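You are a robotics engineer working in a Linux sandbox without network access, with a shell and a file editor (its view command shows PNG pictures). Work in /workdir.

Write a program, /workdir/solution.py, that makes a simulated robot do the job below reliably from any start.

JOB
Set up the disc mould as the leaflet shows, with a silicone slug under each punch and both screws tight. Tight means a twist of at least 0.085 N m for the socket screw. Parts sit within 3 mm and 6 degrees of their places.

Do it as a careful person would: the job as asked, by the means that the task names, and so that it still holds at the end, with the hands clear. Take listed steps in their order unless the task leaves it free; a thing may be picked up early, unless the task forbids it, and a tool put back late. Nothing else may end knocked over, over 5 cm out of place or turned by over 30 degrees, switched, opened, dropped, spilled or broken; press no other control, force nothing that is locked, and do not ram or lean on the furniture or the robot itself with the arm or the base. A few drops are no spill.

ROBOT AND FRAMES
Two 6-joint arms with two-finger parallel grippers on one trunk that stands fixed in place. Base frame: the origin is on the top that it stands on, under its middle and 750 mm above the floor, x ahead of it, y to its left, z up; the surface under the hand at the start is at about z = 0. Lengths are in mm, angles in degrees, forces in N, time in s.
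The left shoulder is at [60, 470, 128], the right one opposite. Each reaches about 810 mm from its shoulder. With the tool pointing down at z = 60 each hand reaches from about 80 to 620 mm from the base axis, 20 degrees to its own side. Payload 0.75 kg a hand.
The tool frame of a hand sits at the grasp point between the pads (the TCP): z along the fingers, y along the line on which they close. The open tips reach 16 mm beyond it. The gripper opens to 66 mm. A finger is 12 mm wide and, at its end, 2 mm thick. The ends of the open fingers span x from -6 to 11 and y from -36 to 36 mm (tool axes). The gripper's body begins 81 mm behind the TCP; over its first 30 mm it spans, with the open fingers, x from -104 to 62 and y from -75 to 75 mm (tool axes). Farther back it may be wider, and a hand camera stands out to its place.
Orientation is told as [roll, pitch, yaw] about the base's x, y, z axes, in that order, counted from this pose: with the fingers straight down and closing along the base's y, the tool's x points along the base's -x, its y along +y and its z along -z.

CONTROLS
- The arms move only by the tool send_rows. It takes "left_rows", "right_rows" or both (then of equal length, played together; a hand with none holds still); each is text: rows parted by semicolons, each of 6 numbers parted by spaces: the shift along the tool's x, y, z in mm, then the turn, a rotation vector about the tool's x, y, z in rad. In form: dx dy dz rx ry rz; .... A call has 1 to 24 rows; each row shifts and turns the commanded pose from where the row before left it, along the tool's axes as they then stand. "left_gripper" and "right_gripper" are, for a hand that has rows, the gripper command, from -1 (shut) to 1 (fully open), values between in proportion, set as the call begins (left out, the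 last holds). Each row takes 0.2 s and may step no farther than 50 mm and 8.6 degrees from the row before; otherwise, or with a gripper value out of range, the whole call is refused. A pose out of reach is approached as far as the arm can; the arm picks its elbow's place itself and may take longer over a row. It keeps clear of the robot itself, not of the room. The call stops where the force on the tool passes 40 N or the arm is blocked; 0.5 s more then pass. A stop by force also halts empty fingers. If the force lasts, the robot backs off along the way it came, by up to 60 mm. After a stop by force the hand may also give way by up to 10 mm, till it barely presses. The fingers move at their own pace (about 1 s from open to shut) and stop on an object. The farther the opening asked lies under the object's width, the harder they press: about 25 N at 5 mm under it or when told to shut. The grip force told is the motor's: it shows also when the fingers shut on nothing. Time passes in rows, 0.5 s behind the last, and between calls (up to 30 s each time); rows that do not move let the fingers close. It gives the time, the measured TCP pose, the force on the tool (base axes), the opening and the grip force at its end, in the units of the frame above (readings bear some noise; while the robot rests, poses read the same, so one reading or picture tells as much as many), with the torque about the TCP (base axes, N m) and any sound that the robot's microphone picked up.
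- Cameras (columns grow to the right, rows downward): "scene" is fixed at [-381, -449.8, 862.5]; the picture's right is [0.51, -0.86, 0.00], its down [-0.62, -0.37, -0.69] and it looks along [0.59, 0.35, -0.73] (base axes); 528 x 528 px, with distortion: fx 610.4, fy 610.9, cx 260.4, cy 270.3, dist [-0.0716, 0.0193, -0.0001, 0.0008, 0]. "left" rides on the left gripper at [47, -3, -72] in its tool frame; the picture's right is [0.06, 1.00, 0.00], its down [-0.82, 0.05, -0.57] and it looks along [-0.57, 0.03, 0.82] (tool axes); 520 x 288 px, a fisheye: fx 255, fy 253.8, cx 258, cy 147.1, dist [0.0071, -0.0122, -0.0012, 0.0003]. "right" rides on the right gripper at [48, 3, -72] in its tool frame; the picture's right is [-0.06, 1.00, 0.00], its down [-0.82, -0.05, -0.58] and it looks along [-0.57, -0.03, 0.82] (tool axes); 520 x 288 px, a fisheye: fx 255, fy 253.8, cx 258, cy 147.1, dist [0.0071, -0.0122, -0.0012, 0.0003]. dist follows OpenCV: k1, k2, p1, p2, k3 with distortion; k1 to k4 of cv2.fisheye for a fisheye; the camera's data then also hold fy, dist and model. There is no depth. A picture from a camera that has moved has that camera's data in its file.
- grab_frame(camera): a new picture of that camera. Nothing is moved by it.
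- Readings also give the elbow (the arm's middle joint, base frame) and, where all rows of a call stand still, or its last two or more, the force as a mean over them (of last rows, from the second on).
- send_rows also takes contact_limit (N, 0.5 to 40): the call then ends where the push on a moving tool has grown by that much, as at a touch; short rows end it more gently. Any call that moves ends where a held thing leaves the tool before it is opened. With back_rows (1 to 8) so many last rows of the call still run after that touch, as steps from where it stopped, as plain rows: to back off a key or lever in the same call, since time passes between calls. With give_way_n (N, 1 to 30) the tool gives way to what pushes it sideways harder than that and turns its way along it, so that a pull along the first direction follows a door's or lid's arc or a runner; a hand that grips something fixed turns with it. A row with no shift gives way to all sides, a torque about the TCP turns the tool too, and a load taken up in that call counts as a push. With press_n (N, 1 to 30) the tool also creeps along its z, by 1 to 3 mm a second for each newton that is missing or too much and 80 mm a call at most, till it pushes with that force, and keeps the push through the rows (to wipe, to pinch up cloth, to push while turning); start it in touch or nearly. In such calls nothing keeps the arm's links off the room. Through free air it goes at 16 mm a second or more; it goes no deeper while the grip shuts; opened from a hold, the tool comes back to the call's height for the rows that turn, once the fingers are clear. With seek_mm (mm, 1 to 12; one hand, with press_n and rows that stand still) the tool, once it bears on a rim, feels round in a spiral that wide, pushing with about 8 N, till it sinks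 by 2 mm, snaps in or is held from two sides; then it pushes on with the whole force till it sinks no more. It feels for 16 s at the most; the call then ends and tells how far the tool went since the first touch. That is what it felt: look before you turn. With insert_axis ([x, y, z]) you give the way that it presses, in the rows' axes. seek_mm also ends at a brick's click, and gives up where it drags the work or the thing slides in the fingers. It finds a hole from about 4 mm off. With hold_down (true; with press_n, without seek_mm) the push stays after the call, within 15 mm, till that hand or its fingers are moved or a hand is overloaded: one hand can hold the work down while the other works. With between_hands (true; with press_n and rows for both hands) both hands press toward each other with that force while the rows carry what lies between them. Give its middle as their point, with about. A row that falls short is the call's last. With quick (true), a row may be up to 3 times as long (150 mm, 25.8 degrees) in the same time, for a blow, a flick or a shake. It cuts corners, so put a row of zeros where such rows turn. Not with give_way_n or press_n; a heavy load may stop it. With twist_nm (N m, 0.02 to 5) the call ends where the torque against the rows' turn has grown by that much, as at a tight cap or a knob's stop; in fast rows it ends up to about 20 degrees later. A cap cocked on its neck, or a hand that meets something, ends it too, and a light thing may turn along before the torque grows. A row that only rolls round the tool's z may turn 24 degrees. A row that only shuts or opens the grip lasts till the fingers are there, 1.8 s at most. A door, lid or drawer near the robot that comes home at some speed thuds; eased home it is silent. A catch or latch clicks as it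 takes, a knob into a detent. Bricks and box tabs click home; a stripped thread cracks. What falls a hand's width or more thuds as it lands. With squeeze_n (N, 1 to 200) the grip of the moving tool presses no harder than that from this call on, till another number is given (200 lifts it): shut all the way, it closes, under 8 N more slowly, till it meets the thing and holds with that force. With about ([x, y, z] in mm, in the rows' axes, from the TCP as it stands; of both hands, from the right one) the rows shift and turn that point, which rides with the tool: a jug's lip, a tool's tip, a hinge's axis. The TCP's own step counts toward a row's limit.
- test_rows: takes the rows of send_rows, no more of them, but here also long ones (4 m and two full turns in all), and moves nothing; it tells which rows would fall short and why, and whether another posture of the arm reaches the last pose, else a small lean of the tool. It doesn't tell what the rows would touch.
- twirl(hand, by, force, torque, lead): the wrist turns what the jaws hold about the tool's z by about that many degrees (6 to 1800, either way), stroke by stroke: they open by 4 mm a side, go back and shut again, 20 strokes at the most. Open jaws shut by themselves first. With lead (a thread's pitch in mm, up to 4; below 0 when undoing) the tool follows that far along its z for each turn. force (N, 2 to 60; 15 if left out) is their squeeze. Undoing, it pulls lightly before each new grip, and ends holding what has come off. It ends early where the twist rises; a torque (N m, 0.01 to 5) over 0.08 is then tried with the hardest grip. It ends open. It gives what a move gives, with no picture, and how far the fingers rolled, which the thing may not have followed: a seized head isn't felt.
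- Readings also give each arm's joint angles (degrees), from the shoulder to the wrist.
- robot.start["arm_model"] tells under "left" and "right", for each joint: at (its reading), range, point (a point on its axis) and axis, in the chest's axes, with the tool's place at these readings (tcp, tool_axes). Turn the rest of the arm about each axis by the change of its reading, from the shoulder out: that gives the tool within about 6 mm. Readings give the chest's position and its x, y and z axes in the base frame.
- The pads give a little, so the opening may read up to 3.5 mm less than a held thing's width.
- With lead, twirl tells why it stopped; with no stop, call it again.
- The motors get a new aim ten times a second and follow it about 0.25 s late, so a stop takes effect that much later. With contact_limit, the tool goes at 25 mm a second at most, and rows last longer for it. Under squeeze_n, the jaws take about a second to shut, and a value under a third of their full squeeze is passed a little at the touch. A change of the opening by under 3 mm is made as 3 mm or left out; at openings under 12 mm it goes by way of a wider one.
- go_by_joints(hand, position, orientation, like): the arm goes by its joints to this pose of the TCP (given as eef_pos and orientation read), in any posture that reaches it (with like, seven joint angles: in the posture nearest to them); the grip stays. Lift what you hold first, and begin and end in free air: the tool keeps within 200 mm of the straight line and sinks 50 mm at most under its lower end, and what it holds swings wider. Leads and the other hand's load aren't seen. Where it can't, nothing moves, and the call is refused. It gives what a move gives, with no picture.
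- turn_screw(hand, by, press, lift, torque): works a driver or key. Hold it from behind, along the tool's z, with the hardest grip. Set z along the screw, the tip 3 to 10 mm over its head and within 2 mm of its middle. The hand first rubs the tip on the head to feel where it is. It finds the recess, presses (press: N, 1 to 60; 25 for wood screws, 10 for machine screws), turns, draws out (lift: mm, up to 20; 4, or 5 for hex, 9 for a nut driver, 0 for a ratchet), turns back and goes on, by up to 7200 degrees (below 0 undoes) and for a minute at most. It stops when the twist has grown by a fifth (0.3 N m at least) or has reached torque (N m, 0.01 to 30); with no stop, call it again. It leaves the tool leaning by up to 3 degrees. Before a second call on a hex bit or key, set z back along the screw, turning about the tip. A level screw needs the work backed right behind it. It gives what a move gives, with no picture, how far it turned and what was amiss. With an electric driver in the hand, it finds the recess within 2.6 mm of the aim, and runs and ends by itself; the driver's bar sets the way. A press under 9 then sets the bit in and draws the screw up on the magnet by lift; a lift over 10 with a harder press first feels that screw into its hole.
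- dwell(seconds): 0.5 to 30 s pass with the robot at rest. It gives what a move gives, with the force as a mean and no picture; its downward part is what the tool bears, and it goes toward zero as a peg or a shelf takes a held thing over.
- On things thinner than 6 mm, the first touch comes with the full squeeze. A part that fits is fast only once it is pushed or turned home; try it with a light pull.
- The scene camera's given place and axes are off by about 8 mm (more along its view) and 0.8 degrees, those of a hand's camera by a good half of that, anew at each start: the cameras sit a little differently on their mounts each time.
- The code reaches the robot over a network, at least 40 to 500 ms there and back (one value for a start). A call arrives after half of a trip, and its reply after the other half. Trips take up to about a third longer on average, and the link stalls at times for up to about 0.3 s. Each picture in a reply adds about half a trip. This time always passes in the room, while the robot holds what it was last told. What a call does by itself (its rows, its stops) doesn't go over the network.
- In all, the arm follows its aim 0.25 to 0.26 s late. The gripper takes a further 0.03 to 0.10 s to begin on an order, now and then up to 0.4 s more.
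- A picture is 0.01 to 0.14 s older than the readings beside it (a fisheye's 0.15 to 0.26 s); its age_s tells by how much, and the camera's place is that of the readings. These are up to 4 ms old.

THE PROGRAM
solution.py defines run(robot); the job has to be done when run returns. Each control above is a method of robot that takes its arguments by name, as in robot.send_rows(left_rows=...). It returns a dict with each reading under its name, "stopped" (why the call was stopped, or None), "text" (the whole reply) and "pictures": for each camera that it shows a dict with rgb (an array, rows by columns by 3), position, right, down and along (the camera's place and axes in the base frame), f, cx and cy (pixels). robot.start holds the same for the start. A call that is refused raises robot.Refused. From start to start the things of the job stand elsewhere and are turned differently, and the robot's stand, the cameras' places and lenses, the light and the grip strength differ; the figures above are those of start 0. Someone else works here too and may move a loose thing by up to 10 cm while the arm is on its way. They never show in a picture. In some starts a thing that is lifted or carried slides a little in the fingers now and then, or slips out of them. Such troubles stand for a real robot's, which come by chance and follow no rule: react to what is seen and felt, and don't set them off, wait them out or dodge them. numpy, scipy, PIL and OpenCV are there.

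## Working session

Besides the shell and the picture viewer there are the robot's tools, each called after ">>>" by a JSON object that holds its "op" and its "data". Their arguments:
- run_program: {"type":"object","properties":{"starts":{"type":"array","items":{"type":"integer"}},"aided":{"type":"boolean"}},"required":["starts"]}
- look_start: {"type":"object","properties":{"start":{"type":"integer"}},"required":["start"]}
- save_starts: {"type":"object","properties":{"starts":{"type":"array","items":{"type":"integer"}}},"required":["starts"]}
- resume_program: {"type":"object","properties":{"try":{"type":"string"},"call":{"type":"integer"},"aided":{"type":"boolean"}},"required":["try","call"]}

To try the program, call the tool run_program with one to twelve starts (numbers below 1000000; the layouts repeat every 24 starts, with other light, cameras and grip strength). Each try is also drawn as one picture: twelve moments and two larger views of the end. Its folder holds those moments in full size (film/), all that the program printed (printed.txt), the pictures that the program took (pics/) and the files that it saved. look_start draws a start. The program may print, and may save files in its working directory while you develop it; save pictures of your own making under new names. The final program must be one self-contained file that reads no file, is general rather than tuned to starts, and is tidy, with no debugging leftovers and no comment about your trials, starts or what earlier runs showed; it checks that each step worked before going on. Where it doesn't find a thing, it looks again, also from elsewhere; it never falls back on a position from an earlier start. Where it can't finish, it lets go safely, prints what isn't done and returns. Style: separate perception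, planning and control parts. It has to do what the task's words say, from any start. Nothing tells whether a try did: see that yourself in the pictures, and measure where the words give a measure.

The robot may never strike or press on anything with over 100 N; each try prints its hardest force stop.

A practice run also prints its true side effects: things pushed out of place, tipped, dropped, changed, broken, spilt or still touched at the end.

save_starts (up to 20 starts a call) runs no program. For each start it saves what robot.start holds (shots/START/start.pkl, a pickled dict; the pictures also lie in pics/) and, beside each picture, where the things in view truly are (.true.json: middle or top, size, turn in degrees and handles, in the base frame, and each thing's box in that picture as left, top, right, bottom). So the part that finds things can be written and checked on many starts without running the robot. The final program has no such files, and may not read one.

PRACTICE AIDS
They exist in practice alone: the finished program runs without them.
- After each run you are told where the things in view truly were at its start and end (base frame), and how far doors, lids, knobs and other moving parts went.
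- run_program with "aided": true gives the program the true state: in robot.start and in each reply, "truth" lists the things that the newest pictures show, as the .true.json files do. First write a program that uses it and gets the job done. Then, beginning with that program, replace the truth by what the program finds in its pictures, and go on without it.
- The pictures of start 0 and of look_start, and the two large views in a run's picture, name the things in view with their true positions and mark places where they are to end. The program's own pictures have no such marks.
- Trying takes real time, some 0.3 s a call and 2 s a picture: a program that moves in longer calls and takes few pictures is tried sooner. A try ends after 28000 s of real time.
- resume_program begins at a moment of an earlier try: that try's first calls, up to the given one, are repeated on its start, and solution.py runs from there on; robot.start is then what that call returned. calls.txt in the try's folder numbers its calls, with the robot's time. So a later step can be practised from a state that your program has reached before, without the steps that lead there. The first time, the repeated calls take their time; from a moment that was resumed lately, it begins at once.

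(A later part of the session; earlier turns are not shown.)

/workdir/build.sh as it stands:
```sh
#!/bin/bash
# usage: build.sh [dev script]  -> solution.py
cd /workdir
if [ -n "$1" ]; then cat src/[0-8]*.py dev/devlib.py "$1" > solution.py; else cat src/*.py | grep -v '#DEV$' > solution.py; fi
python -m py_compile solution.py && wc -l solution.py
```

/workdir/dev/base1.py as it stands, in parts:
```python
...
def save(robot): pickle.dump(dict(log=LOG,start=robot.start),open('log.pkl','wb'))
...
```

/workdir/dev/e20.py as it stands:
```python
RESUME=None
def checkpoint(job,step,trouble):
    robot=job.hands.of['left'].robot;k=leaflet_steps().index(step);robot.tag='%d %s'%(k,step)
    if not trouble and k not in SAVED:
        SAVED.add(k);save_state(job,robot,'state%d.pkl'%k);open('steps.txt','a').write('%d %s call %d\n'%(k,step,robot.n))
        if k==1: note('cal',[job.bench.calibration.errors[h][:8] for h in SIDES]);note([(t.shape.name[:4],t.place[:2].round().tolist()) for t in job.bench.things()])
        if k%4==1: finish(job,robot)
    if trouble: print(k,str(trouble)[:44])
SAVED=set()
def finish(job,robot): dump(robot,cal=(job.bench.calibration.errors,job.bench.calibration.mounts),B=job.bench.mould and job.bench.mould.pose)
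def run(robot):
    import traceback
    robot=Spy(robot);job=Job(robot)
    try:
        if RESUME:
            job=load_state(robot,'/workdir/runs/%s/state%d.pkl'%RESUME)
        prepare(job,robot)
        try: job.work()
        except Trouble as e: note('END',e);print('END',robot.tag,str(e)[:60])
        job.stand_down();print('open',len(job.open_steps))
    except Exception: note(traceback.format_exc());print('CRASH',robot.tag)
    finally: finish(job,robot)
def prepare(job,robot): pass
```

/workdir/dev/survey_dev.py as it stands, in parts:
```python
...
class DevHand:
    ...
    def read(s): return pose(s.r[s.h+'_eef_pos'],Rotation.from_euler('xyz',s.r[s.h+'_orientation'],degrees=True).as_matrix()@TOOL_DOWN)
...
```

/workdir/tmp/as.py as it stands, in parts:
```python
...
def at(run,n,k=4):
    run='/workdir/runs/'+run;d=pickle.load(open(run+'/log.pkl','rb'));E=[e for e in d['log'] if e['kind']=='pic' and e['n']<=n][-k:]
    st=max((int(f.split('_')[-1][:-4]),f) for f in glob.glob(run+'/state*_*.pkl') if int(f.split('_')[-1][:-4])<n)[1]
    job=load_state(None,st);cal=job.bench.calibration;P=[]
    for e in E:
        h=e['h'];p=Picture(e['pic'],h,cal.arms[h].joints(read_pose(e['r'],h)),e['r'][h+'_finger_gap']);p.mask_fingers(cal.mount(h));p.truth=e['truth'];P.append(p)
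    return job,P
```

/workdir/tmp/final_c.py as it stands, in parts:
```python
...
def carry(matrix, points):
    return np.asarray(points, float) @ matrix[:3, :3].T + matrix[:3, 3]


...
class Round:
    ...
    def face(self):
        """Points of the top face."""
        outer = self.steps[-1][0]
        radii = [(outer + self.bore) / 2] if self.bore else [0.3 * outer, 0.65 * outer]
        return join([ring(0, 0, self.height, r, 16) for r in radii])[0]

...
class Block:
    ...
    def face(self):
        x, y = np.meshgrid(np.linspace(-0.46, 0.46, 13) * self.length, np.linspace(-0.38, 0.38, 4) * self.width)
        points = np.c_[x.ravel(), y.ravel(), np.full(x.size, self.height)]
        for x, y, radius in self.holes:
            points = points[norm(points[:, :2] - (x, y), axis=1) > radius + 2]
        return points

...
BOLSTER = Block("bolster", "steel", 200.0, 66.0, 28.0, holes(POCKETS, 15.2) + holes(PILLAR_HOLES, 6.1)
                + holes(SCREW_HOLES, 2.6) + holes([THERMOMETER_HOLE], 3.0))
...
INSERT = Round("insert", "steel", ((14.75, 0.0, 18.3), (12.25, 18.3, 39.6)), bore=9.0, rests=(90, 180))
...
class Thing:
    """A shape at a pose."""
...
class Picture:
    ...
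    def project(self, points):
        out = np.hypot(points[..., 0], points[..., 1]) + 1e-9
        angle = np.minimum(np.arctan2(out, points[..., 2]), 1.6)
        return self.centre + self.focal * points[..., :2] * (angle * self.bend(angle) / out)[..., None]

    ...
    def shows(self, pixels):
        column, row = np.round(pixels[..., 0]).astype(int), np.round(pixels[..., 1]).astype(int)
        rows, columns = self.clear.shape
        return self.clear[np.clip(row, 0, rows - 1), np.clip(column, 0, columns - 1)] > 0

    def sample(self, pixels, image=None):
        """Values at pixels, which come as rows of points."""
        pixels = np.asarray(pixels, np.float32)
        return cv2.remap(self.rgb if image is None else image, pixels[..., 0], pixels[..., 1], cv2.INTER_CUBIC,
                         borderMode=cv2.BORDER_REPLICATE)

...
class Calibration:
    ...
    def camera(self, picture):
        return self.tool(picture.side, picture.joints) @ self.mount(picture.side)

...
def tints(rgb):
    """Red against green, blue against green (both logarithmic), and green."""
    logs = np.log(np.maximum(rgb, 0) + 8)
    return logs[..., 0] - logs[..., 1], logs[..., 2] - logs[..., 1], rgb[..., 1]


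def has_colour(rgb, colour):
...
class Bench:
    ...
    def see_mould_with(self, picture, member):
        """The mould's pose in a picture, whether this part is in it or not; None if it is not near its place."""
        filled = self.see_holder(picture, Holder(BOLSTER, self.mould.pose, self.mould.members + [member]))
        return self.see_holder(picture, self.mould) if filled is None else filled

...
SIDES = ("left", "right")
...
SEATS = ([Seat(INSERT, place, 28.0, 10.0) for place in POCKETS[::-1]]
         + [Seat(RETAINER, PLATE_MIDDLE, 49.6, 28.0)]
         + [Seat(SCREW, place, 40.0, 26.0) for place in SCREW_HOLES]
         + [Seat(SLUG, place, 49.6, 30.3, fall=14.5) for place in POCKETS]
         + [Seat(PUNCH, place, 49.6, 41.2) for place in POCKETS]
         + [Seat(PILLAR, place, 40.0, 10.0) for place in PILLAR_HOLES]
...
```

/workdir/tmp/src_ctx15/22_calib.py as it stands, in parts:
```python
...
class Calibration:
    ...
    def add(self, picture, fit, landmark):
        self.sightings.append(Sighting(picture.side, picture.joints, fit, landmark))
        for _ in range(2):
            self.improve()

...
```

```bash
cd /workdir; cat src/24_find.py | sed -n 1,75p; cat src/52_insert.py
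```

```text
# ======================================================================================================
# Perception: finding things anywhere in a picture
# ======================================================================================================

BENCH_LOW, BENCH_HIGH = np.array([-130.0, -560.0]), np.array([520.0, 560.0])


def tints(rgb):
    """Red against green, blue against green (both logarithmic), and green."""
    logs = np.log(np.maximum(rgb, 0) + 8)
    return logs[..., 0] - logs[..., 1], logs[..., 2] - logs[..., 1], rgb[..., 1]


def has_colour(rgb, colour):
    red, blue, green = tints(rgb)
    neutral = (np.abs(red) < 0.13) & (np.abs(blue) < 0.16)
    mat = (red < -0.09) & (blue < 0.1)
    return {"mat": mat,
            "mat or its sheen": mat | ((red < 0.03) & (np.abs(blue) < 0.16) & (green < 140)),
            "steel": neutral & (green > 45),
            "white": neutral & (green > 115),
            "red": red > 0.3,
            "blue": (red < -0.25) & (blue > 0.08),
            "brass": (red > -0.06) & ((blue < -0.25) | (green > 200)),
            "beige": (red > -0.06) & (red < 0.3) & (blue < 0.0) & (green > 70),
            "dark": (red > -0.13) & (red < 0.3) & (np.abs(blue) < 0.16) & (green < 60),
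            "black": (np.abs(red) < 0.25) & (np.abs(blue) < 0.3)}[colour]


class Overhead:
    """A picture redrawn as a map of one level over the bench. Rows run along x and columns along y."""

    def __init__(self, picture, camera, level, cell):
        reach = 1.7 * (camera[2, 3] - level)
        low, high = np.maximum(camera[:2, 3] - reach, BENCH_LOW), np.minimum(camera[:2, 3] + reach, BENCH_HIGH)
        x, y = np.meshgrid(*[np.arange(a, max(b, a + 20), cell) for a, b in zip(low, high)], indexing="ij")
        self.eye, self.cell, self.points = camera[:3, 3], cell, np.dstack([x, y, np.full(x.shape, level)])
        pixels = picture.project(carry(inv(camera), self.points))
        self.rgb = picture.sample(pixels)
        self.valid = picture.shows(pixels) & (norm(self.points[..., :2] - camera[:2, 3], axis=2) < reach)

    def edge_field(self, blur):
        """Edges as vectors of doubled angle and of length up to one, so that light and dark may be either way."""
        along_x, along_y = (cv2.Sobel(self.rgb, -1, *order, scale=0.125) for order in ((0, 1), (1, 0)))
        xx, xy, yy = ((a * b).sum(2) for a, b in ((along_x, along_x), (along_x, along_y), (along_y, along_y)))
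        weight = cv2.erode(self.valid.astype(np.float32), np.ones((3, 3))) / (xx + yy + 6.0 ** 2)
        return [cv2.GaussianBlur(part * weight, (0, 0), blur) for part in (xx - yy, 2 * xy)]

    def peaks(self, values, least, count):
        """The cells of the highest local maxima."""
        cells = np.argwhere((values > least) & (values == cv2.dilate(values, np.ones((7, 7)))))
        return sorted(map(tuple, cells), key=lambda cell: -values[cell])[:count]

    def matches(self, shape, count, blur=0.7):
        """The upright poses at which the edges of the shape's top match best."""
        field_parts, valid = self.edge_field(blur), self.valid.astype(np.float32)
        points, tangents = shape.top_edges()
        half = int(norm(points[:, :2], axis=1).max() / self.cell) + 2
        best, best_yaw = np.zeros(valid.shape, np.float32), np.zeros(valid.shape)
        for yaw in np.arange(0.0, 360.0 if shape is BOLSTER else 180.0, 4.0) if isinstance(shape, Block) else [0.0]:
            cells = np.round(carry(flat_pose(0, 0, yaw), points)[:, :2] / self.cell).astype(int) + half
            doubled = 2 * (np.arctan2(tangents[:, 1], tangents[:, 0]) + np.radians(yaw + 90))
            sums = []
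            for image, weights in zip([*field_parts, valid], (np.cos(doubled), np.sin(doubled), 1.0)):
                kernel = np.zeros((2 * half + 1, 2 * half + 1), np.float32)
                np.add.at(kernel, tuple(cells.T), weights)
                sums.append(cv2.filter2D(image, -1, kernel / len(points), borderType=cv2.BORDER_CONSTANT))
            score = (sums[0] + sums[1]) / np.maximum(sums[2], 0.7)
            best, best_yaw = np.maximum(best, score), np.where(score > best, yaw, best_yaw)
        return [flat_pose(*self.points[cell][:2], best_yaw[cell], self.points[cell][2] - shape.height)
                for cell in self.peaks(best, 0.22, count)]




# ======================================================================================================
# Control: setting a held part into a hole, and turning a screw
# ======================================================================================================

class Probe:
    """Fine moves of a held part's foot, made with as few joints as will do.

    The force readings are too rough for light parts. A touch shows instead as a lag: the foot stays behind its
    command, and the soft arm presses with about 1.5 N for each millimetre of it. Sideways the wrist gives easily,
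    so a chamfer guides the part.
    """

    TOUCH = 3.0
    ENTRY = 2.6
    MOST_FORCE = 10.0

    def __init__(self, hand):
        self.hand, self.held = hand, hand.held
        self.free_lag = self.lag

    @property
    def pose(self):
        return self.hand.tool @ self.held.pose

    @property
    def height(self):
        return self.pose[2, 3]

    @property
    def lag(self):
        hand = self.hand
        return carry(hand.arm.tool(hand.joints) - hand.command, self.held.place)[2]

    @property
    def slopes(self):
        return self.hand.slopes(self.held.place)

    def bears(self, lag, firmness=1.0):
        """Whether the foot stays so far behind, or the force on it is more than friction accounts for."""
        return self.lag - self.free_lag > lag * firmness or self.hand.force[2] > self.MOST_FORCE * firmness

    def back_off(self, rise=5.0):
        """Lifts the foot clear, by the shoulder alone."""
        height = self.height + rise
        for _ in range(8):
            if self.height > height:
                break
            self.hand.nudge(SHOULDER * max(rise, 2.0) / self.slopes[2, 1])

    def centre(self, place):
        """Lifts the foot just off what it rests on, and steers it over a place."""
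        self.back_off(1.0)
        for _ in range(2):
            if self.hand.home_in(carry(self.hand.tool, PINCH) + (place - self.pose[:3, 3]) * (1, 1, 0)) < 1.2:
                break
        note('     centred', self.pose[:3, 3] - place)  #DEV

    def enter(self, goal):
        """Comes down by the shoulder while waist and wrist steer. Tells whether the foot went in at the goal pose."""
        flat = isinstance(self.held.shape, Block)
        self.free_lag, tolerance = np.inf, 0.6
        for _ in range(36):
            before, slopes, off = self.height, self.slopes, pose_gap(goal, self.pose)
            gap = -off[2]
            if gap < -self.ENTRY:
                return True
            if gap < 1.5 and not np.isfinite(self.free_lag):
                self.free_lag = self.lag
            if self.bears(self.TOUCH if gap < 1.5 else 2 * self.TOUCH):
                return False
            steer = steering(slopes, off[:3], off[5] if flat else None) * (1 - SHOULDER)
            miss = norm((slopes @ steer)[[0, 1, 5]] * (1, 1, 65 * flat))
            steers = miss > (0.4 if gap > 0.8 else 1.1)
            waits = gap < 4 and miss > tolerance and steers
            tolerance += 0.12 * waits
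            down = 0 if waits else np.clip(gap - 2.5, 1.7, 3)
            self.hand.nudge(np.clip(0.6 * steer, -0.8, 0.8) * steers - SHOULDER * down / slopes[2, 1])
            note('     gap %.1f miss %.1f down %.1f lag %.1f' % (gap, miss, down, self.lag - self.free_lag), (self.pose - goal)[:3, 3], self.hand.force[2])  #DEV
            if down and goal[2, 3] + 0.8 < self.height < before - 0.8:
                self.free_lag = self.lag
        return False

    def sink(self, height, firmness=1.0):
        """Goes straight down to a height, or until it bears on something."""
        for _ in range(40):
            if self.height < height or self.bears(self.TOUCH + 1, firmness):
                break
            self.hand.nudge(np.linalg.solve(self.slopes, np.r_[0, 0, -2.2, 0, 0, 0]))
        note('     sunk %.1f lag %.1f' % (self.height - height, self.lag - self.free_lag), self.hand.force[2])  #DEV

    def wiggle(self, radius, twist):
        """Leans round a circle by waist and wrist, and twists to and fro by some degrees."""
        slopes = self.slopes
        across, along = radius / norm(slopes[:2, 0]), radius / norm(slopes[:3, 4])
        offsets = [np.sin(angle / 4) * (WAIST * across * np.cos(angle) + PITCH * along * np.sin(angle)
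                                        + ROLL * twist * np.sin(1.5 * angle))
                   for angle in np.linspace(0, 4 * np.pi, 17)]
        self.hand.nudge(*np.diff(offsets, axis=0))

    def work_in(self, height):
        """Gets a part that binds in its hole down to a height, by rocking it under an ever firmer push."""
        for firmness in (1.5, 2.0, 2.5, 2.5, 2.5, 2.5, 2.5, 2.5):
            self.sink(height, firmness)
            if self.height < height:
                return
            self.wiggle(6.0, 6.0)


class Turner:
    """Turns a screw with the fingertips, stroke by stroke. The wrist alone moves, so that the arm keeps its height."""

    SLOW, QUICK = 8.0, 21.0   # degrees a row

    def __init__(self, hand, foot, first, last):
        self.hand, self.foot, self.first, self.span = hand, foot, first, first - last
        self.squeeze = 0.0

    @property
    def start(self):
        return turning_pose(self.foot, self.first)

    @property
    def advance(self):
        """How far one stroke takes a free screw down."""
        return SCREW_PITCH * self.span / 360

    def roll(self, degrees, pace, **options):
        """Rolls clockwise around the point between the fingertips. Returns why it was stopped, if it was."""
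        arm, count = self.hand.arm, int(abs(degrees) / pace) + 1
        path = [self.hand.joints]
        centre = carry(arm.tool(path[0]), PINCH)
        for _ in range(count):
            joints = path[-1] + ROLL * arm.sign * degrees / count
            point = carry(arm.tool(joints), PINCH)
            joints[3:5] += np.linalg.solve(arm.jacobian(joints, point)[:2, 3:5], (centre - point)[:2])
            path.append(joints)
        return self.hand.turn_joints([*np.diff(path, axis=0), np.zeros(6)], quick=pace > self.SLOW, **options)

    def stroke(self, pace, **options):
        """Grips the head, rolls, opens and rolls back. Tells whether the twist asked for has ended the roll."""
        hand = self.hand
        if norm(pose_gap(hand.tool, self.start)[:3]) > 4:
            hand.slide(self.start, 5)
        hand.regain_step()
        if hand.home_in(carry(self.start, PINCH)) > 1.8:
            hand.home_in(carry(self.start, PINCH))
        hand.set_opening(0)
        gripped, self.squeeze, before = hand.grips(2 * SCREW.radius), hand.squeeze, hand.joints[5]
        was = hand.opening, carry(hand.tool, PINCH) - carry(self.start, PINCH)  #DEV
        stopped = gripped and self.roll(self.span, pace, **options)
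        note('  stroke', pace, options, *was, self.squeeze, hand.opening, carry(hand.tool, PINCH) - carry(self.start, PINCH), 'turned %.0f' % abs(hand.joints[5] - before), stopped and stopped[:90])  #DEV
        if stopped:
            hand.relax()
        hand.set_opening(TURNING_OPENING)
        if not gripped:
            raise Absent("the fingers find no screw's head")
        hand.insist(self.roll((before - hand.joints[5]) * hand.arm.sign, self.QUICK))
        return "torque grew" in (stopped or "")

    def reaches(self, twist, strokes):
        """Whether the screw bears this twist, in N m, within so many strokes."""
        return any(self.stroke(self.SLOW, twist_nm=twist) for _ in range(strokes))
```

```bash
cd /workdir; sed -e 's/^    if trouble: print(k,str(trouble)\[:44\])/    if trouble: print(k,str(trouble)[:44])\n    else: save_state(job,robot,"state%d_%d.pkl"%(k,robot.n))\n    if robot.n>200 or k>3: raise KeyboardInterrupt/' -e 's/    except Exception: note/    except BaseException: note/' dev/e20.py > dev/e33.py; ./build.sh dev/e33.py
```

```text
3285 solution.py
```

>>> {"op": "run_program", "data": {"starts": [151], "aided": true}}

```text
start 151: the program ran to its end; ended at 399 s after 231 calls; force stops 0; side effects: none; picture: runs/052_start151/film.png
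truly, at the start (base frame, mm): mould bolster middle [140.0, -82.0, 14.0], turned -120.0 degrees; cavity insert middle [14.0, 95.0, 20.0], turned -124.0 degrees; silicone slug middle [254.0, -186.0, 6.0], turned -66.0 degrees; brass punch middle [248.0, -231.0, 14.0], turned -86.0 degrees; cavity insert middle [46.0, 185.0, 20.0], turned -81.0 degrees; silicone slug middle [152.0, -228.0, 6.0], turned -79.0 degrees; brass punch middle [109.0, -250.0, 14.0], turned -119.0 degrees; cavity insert middle [38.0, 246.0, 20.0], turned -102.0 degrees; silicone slug middle [150.0, -273.0, 6.0], turned -85.0 degrees; brass punch middle [113.0, -343.0, 14.0], turned -99.0 degrees; retainer plate middle [130.0, 151.0, 6.0], turned -104.0 degrees; press plate middle [233.0, 231.0, 6.0], turned -99.0 degrees; guide pillar middle [312.0, -306.0, 44.0], turned -88.0 degrees; guide pillar middle [314.0, -356.0, 44.0], turned -88.0 degrees; stem thermometer middle [316.0, -414.0, 28.0], turned -88.0 degrees; socket screw middle [308.0, -216.0, 26.0], turned -88.0 degrees
truly, at the end (base frame, mm): mould bolster middle [140.0, -82.0, 14.0], turned -120.0 degrees; cavity insert middle [164.0, -41.0, 30.0], turned -154.0 degrees; silicone slug middle [254.0, -186.0, 6.0], turned -66.0 degrees; brass punch middle [248.0, -231.0, 14.0], turned -86.0 degrees; cavity insert middle [128.0, -104.0, 30.0], turned -66.0 degrees; silicone slug middle [152.0, -228.0, 6.0], turned -79.0 degrees; brass punch middle [109.0, -250.0, 14.0], turned -119.0 degrees; cavity insert middle [146.0, -72.0, 30.0], turned -102.0 degrees; silicone slug middle [150.0, -273.0, 6.0], turned -85.0 degrees; brass punch middle [113.0, -343.0, 14.0], turned -99.0 degrees; retainer plate middle [130.0, 151.0,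 6.0], turned -104.0 degrees; press plate middle [233.0, 231.0, 6.0], turned -99.0 degrees; guide pillar middle [312.0, -306.0, 44.0], turned -88.0 degrees; guide pillar middle [314.0, -356.0, 44.0], turned -88.0 degrees; stem thermometer middle [316.0, -414.0, 28.0], turned -88.0 degrees; socket screw middle [308.0, -216.0, 26.0], turned -88.0 degrees
3 the insert is not home
CRASH 3 set in the insert at (-48.0, 0.0)
```

```bash
cd /workdir; cp tmp/final_c.py solution.py; tail -60 runs/052_start151/notes.txt | grep -v " gap " | cut -c1-260
```

```text
 165      sunk 1.9 lag 5.4 11.2
 165   sunk to 9.9
 169   group bolster 0.78 0.60 [-0.05  0.39 -0.21  0.46  0.03 -0.08]
 169   judge 0.30 0.55 [-0.14 -0.09  0.07  0.07 -0.   -0.  ]
 172   group bolster 0.78 0.62 [-0.05  0.73 -0.46  0.49 -0.02  0.01]
 172   judge 0.30 0.56 [ 0.05 -0.13 -0.31  0.04  0.05  0.  ]
 175   group bolster 0.82 0.59 [ 0.22  0.53 -0.44  0.04 -0.06  0.03]
 175   judge 0.30 0.53 [ 0.03 -0.13 -0.26  0.25 -0.01  0.  ]
 178   group bolster 0.86 0.76 [-0.07  0.48 -0.42  0.67  0.19  0.03]
 178   judge 0.83 0.53 [ 0.03  0.06 -0.64 -0.08 -0.01  0.  ]
 181   group bolster 0.78 0.83 [-0.07  0.66 -0.11  0.53  0.45  0.15]
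 181   judge 0.30 0.55 [ 0.1  -0.13  0.    0.06  0.1  -0.  ]
 181   cocked [(0.3, 0.8, [-0.3, -0.2, 0.2, -0.0, 0.3, -0.0]), (0.3, 0.94, [1.0, 0.9, 5.6, 4.6, -4.6, -0.0]), (0.3, 0.53, [0.1, 0.2, -0.2, 0.9, -0.2, 0.0]), (0.83, 0.52, [0.0, 0.5, -1.2, 0.0, -0.1, 0.0]), (0.3, 0.55, [0.5, -0.5, 0.4, -0.4, -0.3, 0.0]), (0.72, 
 181 == set in the insert at (-48.0, 0.0) 
 181  take insert left 0 300 24.5 42.5 look [20.85 99.21  0.  ] 0
 185   spare insert 0.73 1.00 [-1.91 -0.84 -0.16 -0.13 -0.2   0.  ]
 187   spare insert 0.69 1.00 [ 0.11 -0.11 -0.06 -0.15 -0.14 -0.  ]
 194   shut 24.1 33.0 [ 0.49 -0.06  0.18]
 196   held 0.56 0.75 [-0.3   0.02  0.31  0.26 -0.51  0.  ] slid 0.57 [-0.4   0.03  0.51  0.35 -0.46  0.  ] 24.1 
 199   held 0.62 0.77 [-0.25 -0.17  0.2   0.3  -0.58 -0.01] slid 0.62 [-0.32 -0.17  0.36  0.38 -0.51 -0.03] 24.1 
 199   group bolster 0.92 0.26 [-0.12  0.03  0.25  0.14  0.05  0.01]
 199   target 0.93 0.33 [0.03 0.   0.05]
 201   held 0.64 0.77 [-0.18 -0.15  0.14  0.35 -0.49 -0.01] slid 0.64 [-0.25 -0.16  0.27  0.4  -0.45 -0.03] 24.1 
 201   group bolster 0.90 0.29 [-0.04  0.58 -0.17  0.49  0.12  0.03]
 201   target 0.91 0.33 [0.03 0.04 0.08]
 201   peck (0, 0) [ 0.25  0.19  8.41 -0.07  0.09 -0.02]
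 215      sunk 2.1 lag 5.0 9.3
 215   sunk to 10.1
 219   group bolster 0.81 0.58 [-0.08  0.32 -0.38  0.38 -0.06 -0.04]
 219   judge 0.30 0.54 [-0.15 -0.03  0.17 -0.02  0.04 -0.  ]
 222   group bolster 0.85 0.50 [-0.3   0.43 -0.05  0.35 -0.11 -0.06]
 222   judge 0.30 0.55 [-0.06 -0.09  0.11 -0.06  0.03 -0.  ]
 225   group bolster 0.84 0.58 [-0.13  0.27 -0.45 -0.12 -0.23  0.03]
 225   judge 0.30 0.53 [ 0.07  0.1  -0.38  0.01 -0.01  0.  ]
 228   group bolster 0.85 0.76 [-0.25  0.59 -0.11  0.62  0.14 -0.05]
 228   judge 0.30 0.53 [-0.    0.06 -0.18 -0.09  0.04  0.  ]
 231   group bolster 0.74 0.84 [-0.2   0.46  0.    0.48  0.31 -0.04]
 231   judge 0.30 0.55 [ 0.01  0.08 -0.25 -0.1  -0.13  0.  ]
 231   cocked [(0.3, 0.81, [-0.4, 0.2, 0.3, 0.4, 0.4, -0.0]), (0.3, 0.8, [-0.4, -0.1, 0.3, -0.2, 0.5, -0.0]), (0.3, 0.81, [-0.2, 0.2, 0.1, -0.3, -0.1, -0.0]), (0.3, 0.53, [-0.1, 0.2, -0.4, -0.1, 0.2, 0.0]), (0.3, 0.55, [0.6, -0.3, -0.2, -0.7, -0.9, 0.0])]
 231 TROUBLE Trouble the insert is not home 
 231 == set in the insert at (-48.0, 0.0) recover
 231 Traceback (most recent call last):
  File "solution.py", line 3280, in run
    try: job.work()
         ~~~~~~~~^^
  File "solution.py", line 3187, in work
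    checkpoint(self, step, trouble)  #DEV
    ~~~~~~~~~~^^^^^^^^^^^^^^^^^^^^^
  File "solution.py", line 3270, in checkpoint
    if robot.n>200 or k>3: raise KeyboardInterrupt
                           ^^^^^^^^^^^^^^^^^^^^^^^
KeyboardInterrupt
```

```bash
cd /workdir; sed -n 1,60p src/20_picture.py; sed -n 75,151p src/24_find.py; grep -n "has_its_colour\|has_colour\|is_not_mat" src/*.py
```

```text
# ======================================================================================================
# Perception: pictures, and shapes fitted to their edges
# ======================================================================================================

class Picture:
    """A picture of a hand camera, with the arm's joints and the fingers' opening at that moment."""

    def __init__(self, data, side, joints, opening):
        self.side, self.joints, self.opening = side, joints, opening
        self.focal = np.array([data["f"], data["fy"]])
        self.centre = np.array([data["cx"], data["cy"]])
        self.distortion = np.asarray(data["dist"], float)
        self.rgb = cv2.GaussianBlur(np.asarray(data["rgb"], np.float32), (0, 0), 0.7)
        rows, columns = self.rgb.shape[:2]
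        self.lens = np.zeros((rows, columns), np.uint8)
        cv2.circle(self.lens, (columns // 2, rows // 2), columns // 2 - 4, 1, -1)
        self.lens[:3] = self.lens[-3:] = 0
        self.clear = self.lens

    def bend(self, angle):
        k, square = self.distortion, angle ** 2
        return 1 + square * (k[0] + square * (k[1] + square * (k[2] + square * k[3])))

    def project(self, points):
        out = np.hypot(points[..., 0], points[..., 1]) + 1e-9
        angle = np.minimum(np.arctan2(out, points[..., 2]), 1.6)
        return self.centre + self.focal * points[..., :2] * (angle * self.bend(angle) / out)[..., None]

    def rays(self, pixels):
        flat = (pixels - self.centre) / self.focal
        bent = norm(flat, axis=-1, keepdims=True) + 1e-9
        angle = bent
        for _ in range(5):
            angle = bent / self.bend(angle)
        return np.concatenate([flat / bent * np.sin(angle), np.cos(angle)], axis=-1)

    def mask_fingers(self, tool_camera):
        covered = np.zeros_like(self.lens)
        rows, columns = covered.shape
        for outline, edge in zip(Fingers(self.opening).outlines(), (-40, columns + 40)):
            pixels = self.project(carry(inv(tool_camera), outline))
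            knuckle = pixels[0, 1] - 14
            pixels = np.r_[pixels, [(edge, rows + 100), (edge, knuckle), (pixels[0, 0], knuckle)]]
            cv2.fillPoly(covered, [np.round(pixels).astype(np.int32)], 1)
        self.clear = self.lens * (cv2.dilate(covered, np.ones((5, 5))) == 0)

    def shows(self, pixels):
        column, row = np.round(pixels[..., 0]).astype(int), np.round(pixels[..., 1]).astype(int)
        rows, columns = self.clear.shape
        return self.clear[np.clip(row, 0, rows - 1), np.clip(column, 0, columns - 1)] > 0

    def sample(self, pixels, image=None):
        """Values at pixels, which come as rows of points."""
        pixels = np.asarray(pixels, np.float32)
        return cv2.remap(self.rgb if image is None else image, pixels[..., 0], pixels[..., 1], cv2.INTER_CUBIC,
                         borderMode=cv2.BORDER_REPLICATE)

    def edges_across(self, pixels, normals, reach, keep=3):

def colour_share(picture, points, colour, blockers=()):
    """The share of these points, given in the camera's frame, that show a colour; None if too few are in sight."""
    pixels = picture.project(points)
    seen = picture.shows(pixels) & ~hidden_by(blockers, points, np.zeros(3))
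    return has_colour(picture.sample(pixels[seen][None]), colour).mean() if seen.sum() > 5 else None


def has_its_colour(picture, shape, camera_part, blockers):
    return (colour_share(picture, carry(camera_part, shape.face()), shape.colour, blockers) or 0) > 0.5


def axis_of(shape):
    return line(UP, UP * (shape.height - 1), 16)[0]


def is_not_mat(picture, shape, camera_part, blockers):
    """The test for a part that is seen from the side, where it has lights and shades."""
    mat = colour_share(picture, carry(camera_part, axis_of(shape)), "mat", blockers)
    return mat is not None and mat < 0.5


def looks_like(picture, shape, camera_part, blockers):
    """Whether a thing's top has its colour, with the mat around it."""
    around = colour_share(picture, carry(camera_part, shape.surround(9)), "mat or its sheen",
                          [*blockers, Thing(shape, camera_part)])
    return has_its_colour(picture, shape, camera_part, blockers) and (around is None or around > 0.5)


def find_loose(picture, camera, shape, others, rough=False):
    """Fits of all things of one shape that stand on the mat, the best first. Rough is for an uncalibrated arm."""
    flat = isinstance(shape, Block)
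    cell = 2.5 if flat else float(np.clip((camera[2, 3] - shape.height) / 220, 0.7, 1.3))
    blockers, found = [other.seen_from(camera) for other in others], []
    for guess in Overhead(picture, camera, shape.height, cell).matches(shape, 5 if flat else 14):
        taken = others + [Thing(shape, camera @ fit.pose) for fit in found]
        if any(thing.shape.distance(carry(inv(thing.pose), guess[None, :3, 3] + 5 * UP))[0] < 7 for thing in taken):
            continue
        guess = inv(camera) @ guess
        if not looks_like(picture, shape, guess, blockers):
            continue
        covariance = spread_in(inv(guess), spread(9, 3)) if rough else spread((3, 3, 1.5), (0.4, 0.4, 3))
        starts = [pose(), flat_pose(0, 0, 180)] if shape is BOLSTER else [pose()]
        fit = max((fit_around(picture, shape, guess @ start, covariance, star(4, 4) if rough else [pose()],
                              COARSE if flat else FINE, blockers) for start in starts), key=lambda fit: fit.score)
        if fit.score > (0.72 if flat else 0.58) and fit.seen > 0.5 and looks_like(picture, shape, fit.pose, blockers):
            found.append(fit)
    return sorted(found, key=lambda fit: -fit.score)


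def paper_rim(picture, camera, others):
    """Points of the bench at which, going ahead, the mat gives way to paper."""
    view = Overhead(picture, camera, 0.0, 3.0)
    paper, mat = (has_colour(view.rgb, colour) & view.valid for colour in ("white", "mat"))
    paper |= has_colour(view.rgb, "beige") & (view.rgb[..., 1] > 170) & view.valid
    rim = np.roll(paper, -1, 0) & paper & ~np.roll(paper, 1, 0) & (np.roll(mat, 2, 0) | np.roll(mat, 4, 0))
    points = view.points[rim & (view.points[..., 0] > 180)]
    return points[~hidden_by(others, points, view.eye, 9.0)]


def fit_leaflet(rim):
    """The leaflet on its stand, which leans back from the longest straight part of the rim; None if there is none."""
    best = (25, None, None)
    for yaw in np.arange(-50.0, 50.0, 1.5):
        points = carry(flat_pose(0, 0, -yaw), rim)
        bins = np.clip(points[:, 0] / 3, 0, 400).astype(int)
        counts = np.convolve(np.bincount(bins, minlength=4), np.ones(4), "same")
        if counts.max() > best[0]:
            best = (counts.max(), yaw, points[np.abs(points[:, 0] - 3 * counts.argmax()) < 8])
    _, yaw, points = best
    if yaw is None:
        return None
    first, last = np.percentile(points[:, 1], (1, 99))
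    width = max(last - first, 2 * LEAFLET_WIDTH - (last - first)) + 30
    foot = flat_pose(0, 0, yaw) @ pose((np.median(points[:, 0]), (first + last) / 2, 0))
    return Thing(Block("leaflet", "white", 80.0, width, LEAFLET_HEIGHT),
                 foot @ pose(rotation=turn((0, np.radians(LEAFLET_LEAN), 0))) @ pose((40, 0, 0)))
src/24_find.py:16:def has_colour(rgb, colour):
src/24_find.py:80:    return has_colour(picture.sample(pixels[seen][None]), colour).mean() if seen.sum() > 5 else None
src/24_find.py:83:def has_its_colour(picture, shape, camera_part, blockers):
src/24_find.py:91:def is_not_mat(picture, shape, camera_part, blockers):
src/24_find.py:101:    return has_its_colour(picture, shape, camera_part, blockers) and (around is None or around > 0.5)
src/24_find.py:128:    paper, mat = (has_colour(view.rgb, colour) & view.valid for colour in ("white", "mat"))
src/24_find.py:129:    paper |= has_colour(view.rgb, "beige") & (view.rgb[..., 1] > 170) & view.valid
src/25_astray.py:13:    mat = cv2.erode((has_colour(picture.rgb, "mat") * picture.clear).astype(np.uint8), np.ones((11, 11)))
src/25_astray.py:29:        return np.where(blind, UNSEEN, has_colour(picture.rgb, shape.colour)).astype(np.float32)
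src/25_astray.py:102:            if has_its_colour(view.picture, shape, inv(view.camera) @ guess, view.blockers)]
src/26_bench.py:289:        if rise and not has_its_colour(picture, member.shape, fit.pose, others):
src/26_bench.py:361:        coloured = any(test(picture, part.shape, fit.pose, blockers) for test in (has_its_colour, is_not_mat))
```

```bash
cd /workdir; ls runs | cut -c1-3 | uniq -c | tr '\n' ' '; echo; ls runs/*/log.pkl | wc -l; nproc; sed -n 1,60p src/25_astray.py; grep -n '"steel"\|"white"\|"dark"\|"black"\|"beige"\|"grey"\|"brass"' src/10_shapes.py | cut -c1-110
```

```text
      1 003       4 004       1 005       8 006       1 007       1 008       1 009       1 010       1 011       1 012       1 013       1 014       1 015       2 016       1 017       1 018       1 019       1 020       1 021       1 022      12 023       1 024       1 025      12 026       1 027       1 028       1 029       1 030       4 031      10 032      10 033      12 034       1 035       1 036      12 037      12 038      12 039       1 040      12 041       8 042       6 043      12 044       2 045       4 046       8 047      12 048      12 049      12 050      12 051       1 052 
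198
2


# ======================================================================================================
# Perception: finding a part that has been dropped, in whatever pose
# ======================================================================================================

PLAIN = (BOLSTER, RETAINER, PRESS_PLATE, RACK)   # things against which a part shows
UNSEEN = 0.3   # the strangeness of a pixel that tells nothing


def mat_region(picture):
    """The pixels within the outline of the mat."""
    mat = cv2.erode((has_colour(picture.rgb, "mat") * picture.clear).astype(np.uint8), np.ones((11, 11)))
    return cv2.fillConvexPoly(mat, cv2.convexHull(cv2.findNonZero(mat)), 1) if mat.any() else mat


def strangeness(view, shape):
    """For each pixel, from 0 to 1: whether it may show a part of this shape that is not among the known things."""
    picture = view.picture
    rows, columns = picture.lens.shape
    rays = 700 * picture.rays(np.dstack(np.meshgrid(np.arange(columns), np.arange(rows))).reshape(-1, 2).astype(float))

    def covered(things, swell):
        return hidden_by(things, rays, np.zeros(3), swell).reshape(rows, columns)

    plain = [thing for thing in view.blockers if thing.shape in PLAIN]
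    blind = (picture.clear * mat_region(picture) == 0) | covered([t for t in view.blockers if t not in plain], 2.5)
    if isinstance(shape, Block):
        return np.where(blind, UNSEEN, has_colour(picture.rgb, shape.colour)).astype(np.float32)
    known = blind.astype(np.uint8)
    for thing in plain:
        known |= covered([thing], 2.5) & ~covered([thing], -2.5)
        for pixel in visible_edges(picture, thing.shape, thing.pose, ())[1]:
            cv2.circle(known, tuple(map(int, np.round(pixel))), 4, 1, -1)
    slope = sum((cv2.Sobel(picture.rgb, -1, *order, scale=0.125) ** 2).sum(2) for order in ((0, 1), (1, 0)))
    grain = max(6.0 ** 2, 16 * np.median(slope[~blind])) if not blind.all() else 1.0
    edges = np.clip(2 * slope / (slope + grain) - 0.6, 0, 1) * (cv2.dilate(known, np.ones((3, 3))) == 0)
    across = int(1.5 * shape.radius * picture.focal[0] / view.camera[2, 3]) | 1
    filled = cv2.morphologyEx(edges, cv2.MORPH_CLOSE, cv2.getStructuringElement(cv2.MORPH_ELLIPSE, (across, across)))
    return np.maximum(filled, UNSEEN * known).astype(np.float32)


class Search:
    """A random search for the poses at which a shape covers what is strange in all the views."""

    def __init__(self, views, shape, others):
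        self.views, self.shape, self.others = views, shape, others
        self.maps = [strangeness(view, shape) for view in views]
        self.random = np.random.default_rng(0)
        skin = shape.skin() - UP * shape.height / 2
        self.body = 0.9 * skin[np.linspace(0, len(skin) - 1, 30).astype(int)]

    def rate(self, middles, turns, blur):
        """How well each pose does. The middles are raised so that the shape stays out of the bench."""
        offsets = self.body @ turns.as_matrix().transpose(0, 2, 1)
        middles[:, 2] = np.maximum(middles[:, 2], -offsets[..., 2].min(1) / 0.9)
        total = -9.0 * inside(self.others, middles)
        for view, strange in zip(self.views, self.maps):
            pixels = view.picture.project(carry(inv(view.camera), middles[:, None] + offsets))
            total = total + np.log(view.picture.sample(pixels, cv2.GaussianBlur(strange, (0, 0), blur)).mean(1) + 0.1)
206:BOLSTER = Block("bolster", "steel", 200.0, 66.0, 28.0, holes(POCKETS, 15.2) + holes(PILLAR_HOLES, 6.1)
211:RACK = Block("rack", "beige", 240.0, 40.0, 26.0)
212:INSERT = Round("insert", "steel", ((14.75, 0.0, 18.3), (12.25, 18.3, 39.6)), bore=9.0, rests=(90, 180))
213:SLUG = Round("slug", "white", ((8.3, 1.0, 10.3),), rests=(90,))
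214:PUNCH = Round("punch", "brass", ((8.4, 0.0, 16.0), (11.95, 16.0, 26.7)), rests=(76, 180))
215:SCREW = Round("screw", "black", ((2.5, 0.0, 19.0), (4.65, 19.0, 26.0)), rests=(83, 180))
216:PILLAR = Round("pillar", "steel", ((5.85, 0.0, 79.3),), rests=(90,))
217:THERMOMETER = Round("thermometer", "white", ((2.9, 0.0, 37.5), (14.6, 37.5, 46.5)), rests=(73, 90, 180))
218:KEY_STAND = Block("key's stand", "beige", 60.0, 45.0, 18.0)
219:KEY_ROOM = Block("hex key", "black", 130.0, 50.0, 23.0)
325:MAST = (Thing(Round("mast", "grey", ((51.0, 0.0, 42.0), (37.0, 42.0, 102.0))), pose()),
326:        Thing(Round("pole", "grey", ((21.0, 0.0, 600.0),)), pose((-3, 0, 95), turn((0, np.radians(-18), 0)
327:ARM_FOOT = Round("arm's foot", "black", ((108.0, 0.0, 78.0), (50.0, 78.0, 150.0)))
```

```bash
cd /workdir; cat > tmp/tint.py <<'E'
exec(open('/workdir/tmp/as.py').read())
job,P=at('052_start151',231,5)
b=job.bench;seat=SEATS[2];m=Thing(INSERT,seat.at(seat.home))
for p in P:
    mould=b.see_mould_with(p,m);cm=inv(b.calibration.camera(p))@mould
    for nm,pts in (('ins',carry(cm@m.pose,INSERT.face())),('bol',carry(cm,BOLSTER.face()))):
        px=p.project(pts);ok=p.shows(px);r,bl,g=tints(p.sample(px[ok][None]))
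        print(nm,ok.sum(),np.percentile(r,(25,50,75)).round(2),np.percentile(bl,(25,50,75)).round(2),np.percentile(g,(25,50,75)).round())
    r,bl,g=tints(p.rgb);mat=has_colour(p.rgb,'mat')&(p.clear>0);fing=(p.clear==0)&(p.lens>0)
    print('mat',np.median(r[mat]).round(2),np.median(bl[mat]).round(2),np.median(g[mat]).round(),'fing',np.median(r[fing]).round(2),np.median(bl[fing]).round(2),np.median(g[fing]).round())
E
python tmp/tint.py 2>&1 | grep -v group
```

```text
ins 16 [0.13 0.14 0.14] [-0.07 -0.07 -0.06] [132. 148. 153.]
bol 20 [0.1  0.11 0.12] [-0.03 -0.02 -0.01] [78. 84. 98.]
mat -0.18 -0.12 87.0 fing 0.15 -0.1 34.0
ins 16 [0.13 0.14 0.15] [-0.07 -0.07 -0.06] [160. 170. 174.]
bol 20 [0.1  0.1  0.11] [-0.01 -0.    0.  ] [103. 117. 127.]
mat -0.17 -0.12 101.0 fing 0.14 -0.1 41.0
ins 16 [0.13 0.13 0.13] [-0.06 -0.06 -0.05] [188. 191. 196.]
bol 18 [0.1  0.11 0.11] [-0.02 -0.02  0.  ] [ 95. 108. 123.]
mat -0.17 -0.12 86.0 fing 0.14 -0.1 34.0
ins 16 [0.11 0.13 0.13] [-0.07 -0.06 -0.05] [193. 200. 225.]
bol 27 [0.1  0.11 0.11] [-0.03 -0.01 -0.  ] [ 99. 106. 127.]
mat -0.18 -0.12 98.0 fing 0.15 -0.1 38.0
ins 16 [0.14 0.14 0.14] [-0.08 -0.08 -0.07] [142. 152. 165.]
bol 27 [0.1  0.11 0.11] [-0.02 -0.01  0.  ] [103. 108. 123.]
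mat -0.18 -0.12 92.0 fing 0.15 -0.1 34.0
```

```bash
cd /workdir; cat > tmp/tint2.py <<'E'
exec(open('/workdir/tmp/as.py').read())
import json
rows=[]
for R in sorted(glob.glob('/workdir/runs/0[345]*')):
    if R.split('/')[-1][:3] not in('032','033','034','037','038','039','041','042','043','044','047','048','049','050','051'): continue
    for side in SIDES:
        F=sorted([f for f in glob.glob(R+'/pics/*_%s.png'%side)],key=lambda f:int(f.split('/')[-1].split('_')[0]))[1:9]
        if len(F)<8: continue
        I=np.array([cv2.GaussianBlur(cv2.imread(f)[...,::-1].astype(np.float32),(0,0),1) for f in F])
        fin=np.concatenate([I[:,200:260,25:95],I[:,200:260,425:495]],2)
        r,b,g=tints(fin);fr=np.median(r.reshape(8,-1),1);fb=np.median(b.reshape(8,-1),1)
        r2,b2,g2=tints(I[:,20:100,120:400]);mat=(r2<np.median(fr)-0.17)&(b2<np.median(fb)+0.1)
        rows.append((int(R.split('start')[-1]),side=='left',np.median(fr),np.median(fb),np.median(g),fr.std(),fb.std(),np.median(r2[mat]),np.median(b2[mat]),np.median(g2[mat])))
A=np.array(rows);np.save('/workdir/tmp/tints.npy',A);np.set_printoptions(precision=3,suppress=True,linewidth=160)
print(len(A));print('start left fr fb g sfr sfb mr mb mg');print(np.percentile(A,(0,2,10,50,90,98,100),axis=0))
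print(A[np.argsort(A[:,2])][[0,1,2,3,4,5,-8,-7,-6,-5,-4,-3,-2,-1]]);print(np.corrcoef(A[:,[2,3,7,8]].T))
print(np.percentile(A[:,7:9]-A[:,2:4],(0,2,10,50,90,98,100),axis=0).T)
E
python tmp/tint2.py
```

```text
324
start left fr fb g sfr sfb mr mb mg
[[  0.      0.     -0.044  -0.179  23.487   0.002   0.002  -0.322  -0.163  68.973]
 [  1.      0.     -0.033  -0.146  29.588   0.003   0.005  -0.297  -0.139  76.115]
 [ 22.      0.     -0.008  -0.116  34.009   0.005   0.006  -0.281  -0.112  81.544]
 [ 98.5     0.5     0.031  -0.071  51.031   0.013   0.01   -0.239  -0.072 102.769]
 [143.      1.      0.07   -0.027  74.874   0.023   0.016  -0.199  -0.03  132.621]
 [156.      1.      0.102  -0.008  93.343   0.035   0.019  -0.173  -0.011 145.526]
 [159.      1.      0.183   0.017 104.313   0.055   0.023  -0.096   0.006 161.983]]
[[ 18.      1.     -0.044  -0.065  31.275   0.009   0.005  -0.287  -0.065  90.985]
 [ 18.      1.     -0.043  -0.065  31.277   0.009   0.005  -0.288  -0.065  90.971]
 [146.      1.     -0.04   -0.021  51.521   0.01    0.01   -0.284  -0.025 131.036]
 [152.      0.     -0.04   -0.059  38.083   0.018   0.007  -0.322  -0.057  83.388]
 [121.      1.     -0.039   0.017  57.672   0.002   0.008  -0.295   0.006 120.857]
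 [130.      0.     -0.039  -0.005  36.228   0.008   0.005  -0.303  -0.003  95.108]
 [  2.      0.      0.099  -0.132  29.112   0.012   0.007  -0.19   -0.127  77.596]
 [117.      0.      0.104  -0.141  29.404   0.015   0.011  -0.184  -0.132  84.792]
 [ 45.      1.      0.115  -0.129  52.495   0.016   0.015  -0.148  -0.136 122.586]
 [116.      0.      0.117  -0.145  31.426   0.01    0.008  -0.164  -0.136  88.583]
 [133.      0.      0.127  -0.144  62.615   0.022   0.007  -0.162  -0.134  74.387]
 [ 78.      0.      0.151  -0.117  34.044   0.014   0.012  -0.136  -0.113  78.995]
 [151.      1.      0.163  -0.104  40.824   0.015   0.013  -0.096  -0.102 108.531]
 [ 56.      0.      0.183  -0.179  31.105   0.027   0.021  -0.109  -0.163  78.842]]
[[ 1.    -0.755  0.89  -0.751]
 [-0.755  1.    -0.669  0.985]
 [ 0.89  -0.669  1.    -0.693]
 [-0.751  0.985 -0.693  1.   ]]
[[-0.299 -0.293 -0.289 -0.267 -0.249 -0.243 -0.242]
 [-0.02  -0.011 -0.007  0.     0.008  0.013  0.017]]
```

```bash
cd /workdir; cat > tmp/tint3.py <<'E'
exec(open('/workdir/tmp/as.py').read())
rows=[];seen=set();ims=[]
for R in sorted(glob.glob('/workdir/runs/0[345]*')):
    if R.split('/')[-1][:3] not in('032','033','034','037','038','039','041','042','043','044','047','048','049','050','051'): continue
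    for side in SIDES:
        s=int(R.split('start')[-1])
        F=sorted([f for f in glob.glob(R+'/pics/*_%s.png'%side)],key=lambda f:int(f.split('/')[-1].split('_')[0]))[:9]
        if len(F)<9 or (s,side) in seen: continue
        seen.add((s,side))
        I=np.array([cv2.imread(f)[...,::-1].astype(np.float32) for f in F])
        def est(im):
            fin=np.hstack([im[200:260,25:95],im[200:260,425:495]]);fin=cv2.blur(fin,(5,5))+1
            return np.median(np.log(fin/fin[...,1:2]).reshape(-1,3),axis=0)[[0,2]]
        e=np.array([est(im) for im in I]);m=np.median(e[1:],0)
        B=cv2.blur(I[1:,20:100,120:400].reshape(-1,280,3),(5,5))+1;L=np.log(B/B[...,1:2]);mat=(L[...,0]<m[0]-0.17)&(L[...,2]<m[1]+0.1)
        mt=np.median(L[mat],0)[[0,2]]
        rows.append((s,side=='left',*e[0],*m,*(mt-e[0]),*(mt-m)))
        if s in(151,56,78,133,152,121): ims.append(I[0][...,::-1])
A=np.array(rows);np.set_printoptions(precision=3,suppress=True,linewidth=160)
print(len(A));print('start left  e0r e0b  mr mb  mat-e0  mat-m');print(np.percentile(A,(0,2,10,50,90,98,100),axis=0));print(A[np.argsort(-A[:,4])][:6])
cv2.imwrite('/workdir/tmp/v.png',np.vstack([np.hstack(ims[k:k+3]) for k in (0,3,6,9)]))
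E
python tmp/tint3.py; grep -n "Picture(" src/*.py dev/devlib.py tmp/smoke.py; grep -n "def fit_mount" -B3 -A32 src/22_calib.py; grep -n "class Calibration" -A30 src/22_calib.py
```

```text
258
start left  e0r e0b  mr mb  mat-e0  mat-m
[[  0.      0.     -0.049  -0.187  -0.053  -0.224  -0.33   -0.021  -0.34   -0.013]
 [  4.1     0.     -0.034  -0.162  -0.038  -0.177  -0.321  -0.016  -0.326  -0.01 ]
 [ 43.7     0.     -0.01   -0.131  -0.011  -0.144  -0.314  -0.009  -0.317  -0.003]
 [ 95.      0.5     0.034  -0.077   0.035  -0.084  -0.291   0.002  -0.288   0.007]
 [146.3     1.      0.085  -0.03    0.081  -0.03   -0.269   0.014  -0.267   0.02 ]
 [156.86    1.      0.126  -0.001   0.131  -0.009  -0.262   0.019  -0.26    0.03 ]
 [159.      1.      0.2     0.016   0.223   0.019  -0.257   0.038  -0.256   0.045]]
[[ 56.      0.      0.2    -0.185   0.223  -0.224  -0.318   0.005  -0.34    0.045]
 [151.      1.      0.188  -0.128   0.191  -0.123  -0.289   0.019  -0.293   0.014]
 [ 78.      0.      0.171  -0.123   0.18   -0.147  -0.317   0.     -0.326   0.024]
 [133.      0.      0.137  -0.15    0.145  -0.171  -0.313   0.003  -0.321   0.024]
 [116.      0.      0.132  -0.15    0.139  -0.18   -0.309   0.002  -0.316   0.032]
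 [ 45.      1.      0.127  -0.158   0.131  -0.154  -0.283   0.014  -0.287   0.009]]
src/50_hand.py:187:        picture = Picture(data, self.side, self.joints, self.opening)
8-READING_SPREAD = spread(0.35, 0.12)
9-
10-
11:def fit_mount(pictures, tool_camera):
12-    """The camera's true pose on the gripper and its covariance, from the fingers in its pictures."""
13-    covariance, guess, fingers = spread(*MOUNT_SPREAD), inv(tool_camera), Fingers(pictures[0].opening)
14-    blend = copy.copy(pictures[0])
15-    blend.rgb = np.mean([picture.rgb for picture in pictures], axis=0)
16-    starts = [pose(shift) for shift in itertools.product(range(-12, 13, 4), range(-10, 11, 4), (-10, 0, 10))]
17-    best = fit_around(blend, fingers, guess, covariance, starts, COARSE)
18-    if best.score < 0.5:
19-        raise Trouble("the hand camera does not show the fingers")
20-    fits = [fit_shape(picture, fingers, guess, covariance, start=best.pose) for picture in pictures]
21-    best = max(fits, key=lambda fit: fit.score)
22-    fits = [fit for fit in fits if fit.score > 0.9 * best.score]
23-    step = np.mean([step_of(inv(best.pose) @ fit.pose) for fit in fits], axis=0)
24-    return inv(best.pose @ step_pose(step)), inv(inv(covariance) + 2 * best.information)
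25-
26-
27-@dataclass
28-class Sighting:
29-    """A flat part on the bench, as one picture shows it."""
30-    side: str
31-    joints: np.ndarray
32-    fit: Fit
33-    landmark: Thing
34-
35-
36-class Calibration:
37-    """Turns joint readings into true poses. It learns the arms' errors from flat parts seen from several places.
38-
39-    Per arm it estimates six joint offsets, the sag of shoulder and elbow, and a small step of the camera's mount.
40-    """
41-
42-    SIZE = 14
43-
36:class Calibration:
37-    """Turns joint readings into true poses. It learns the arms' errors from flat parts seen from several places.
38-
39-    Per arm it estimates six joint offsets, the sag of shoulder and elbow, and a small step of the camera's mount.
40-    """
41-
42-    SIZE = 14
43-
44-    def __init__(self, arms):
45-        self.arms = arms
46-        self.errors = {side: np.zeros(self.SIZE) for side in arms}
47-        self.mounts, self.priors = {}, {}
48-        self.sightings = []
49-
50-    def set_mount(self, side, tool_camera, covariance):
51-        self.mounts[side] = tool_camera
52-        prior = np.diag(np.r_[1.2, 0.8, 0.8, 3.0, 1.5, 2.0, 0.5, 0.5, np.ones(6)] ** 2)
53-        prior[8:, 8:] = covariance
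54-        self.priors[side] = inv(prior)
55-
56-    def mount(self, side):
57-        return step_pose(self.errors[side][8:]) @ self.mounts[side]
58-
59-    def error_map(self, side, joints):
60-        """The joints' errors per unit of the first eight estimated values."""
61-        _, points, _ = self.arms[side].chain(joints)
62-        levers = [norm((points[4] - points[k])[:2]) / 300 - typical for k, typical in ((1, 1.3), (2, 0.9))]
63-        return np.c_[np.eye(6), np.eye(6)[:, 1:3] * levers]
64-
65-    def offset(self, side, joints):
66-        return self.error_map(side, joints) @ self.errors[side][:8][ WARN:0@21.579] global loadsave.cpp:1063 imwrite_ Unsupported depth image for selected encoder is fallbacked to CV_8U.
```

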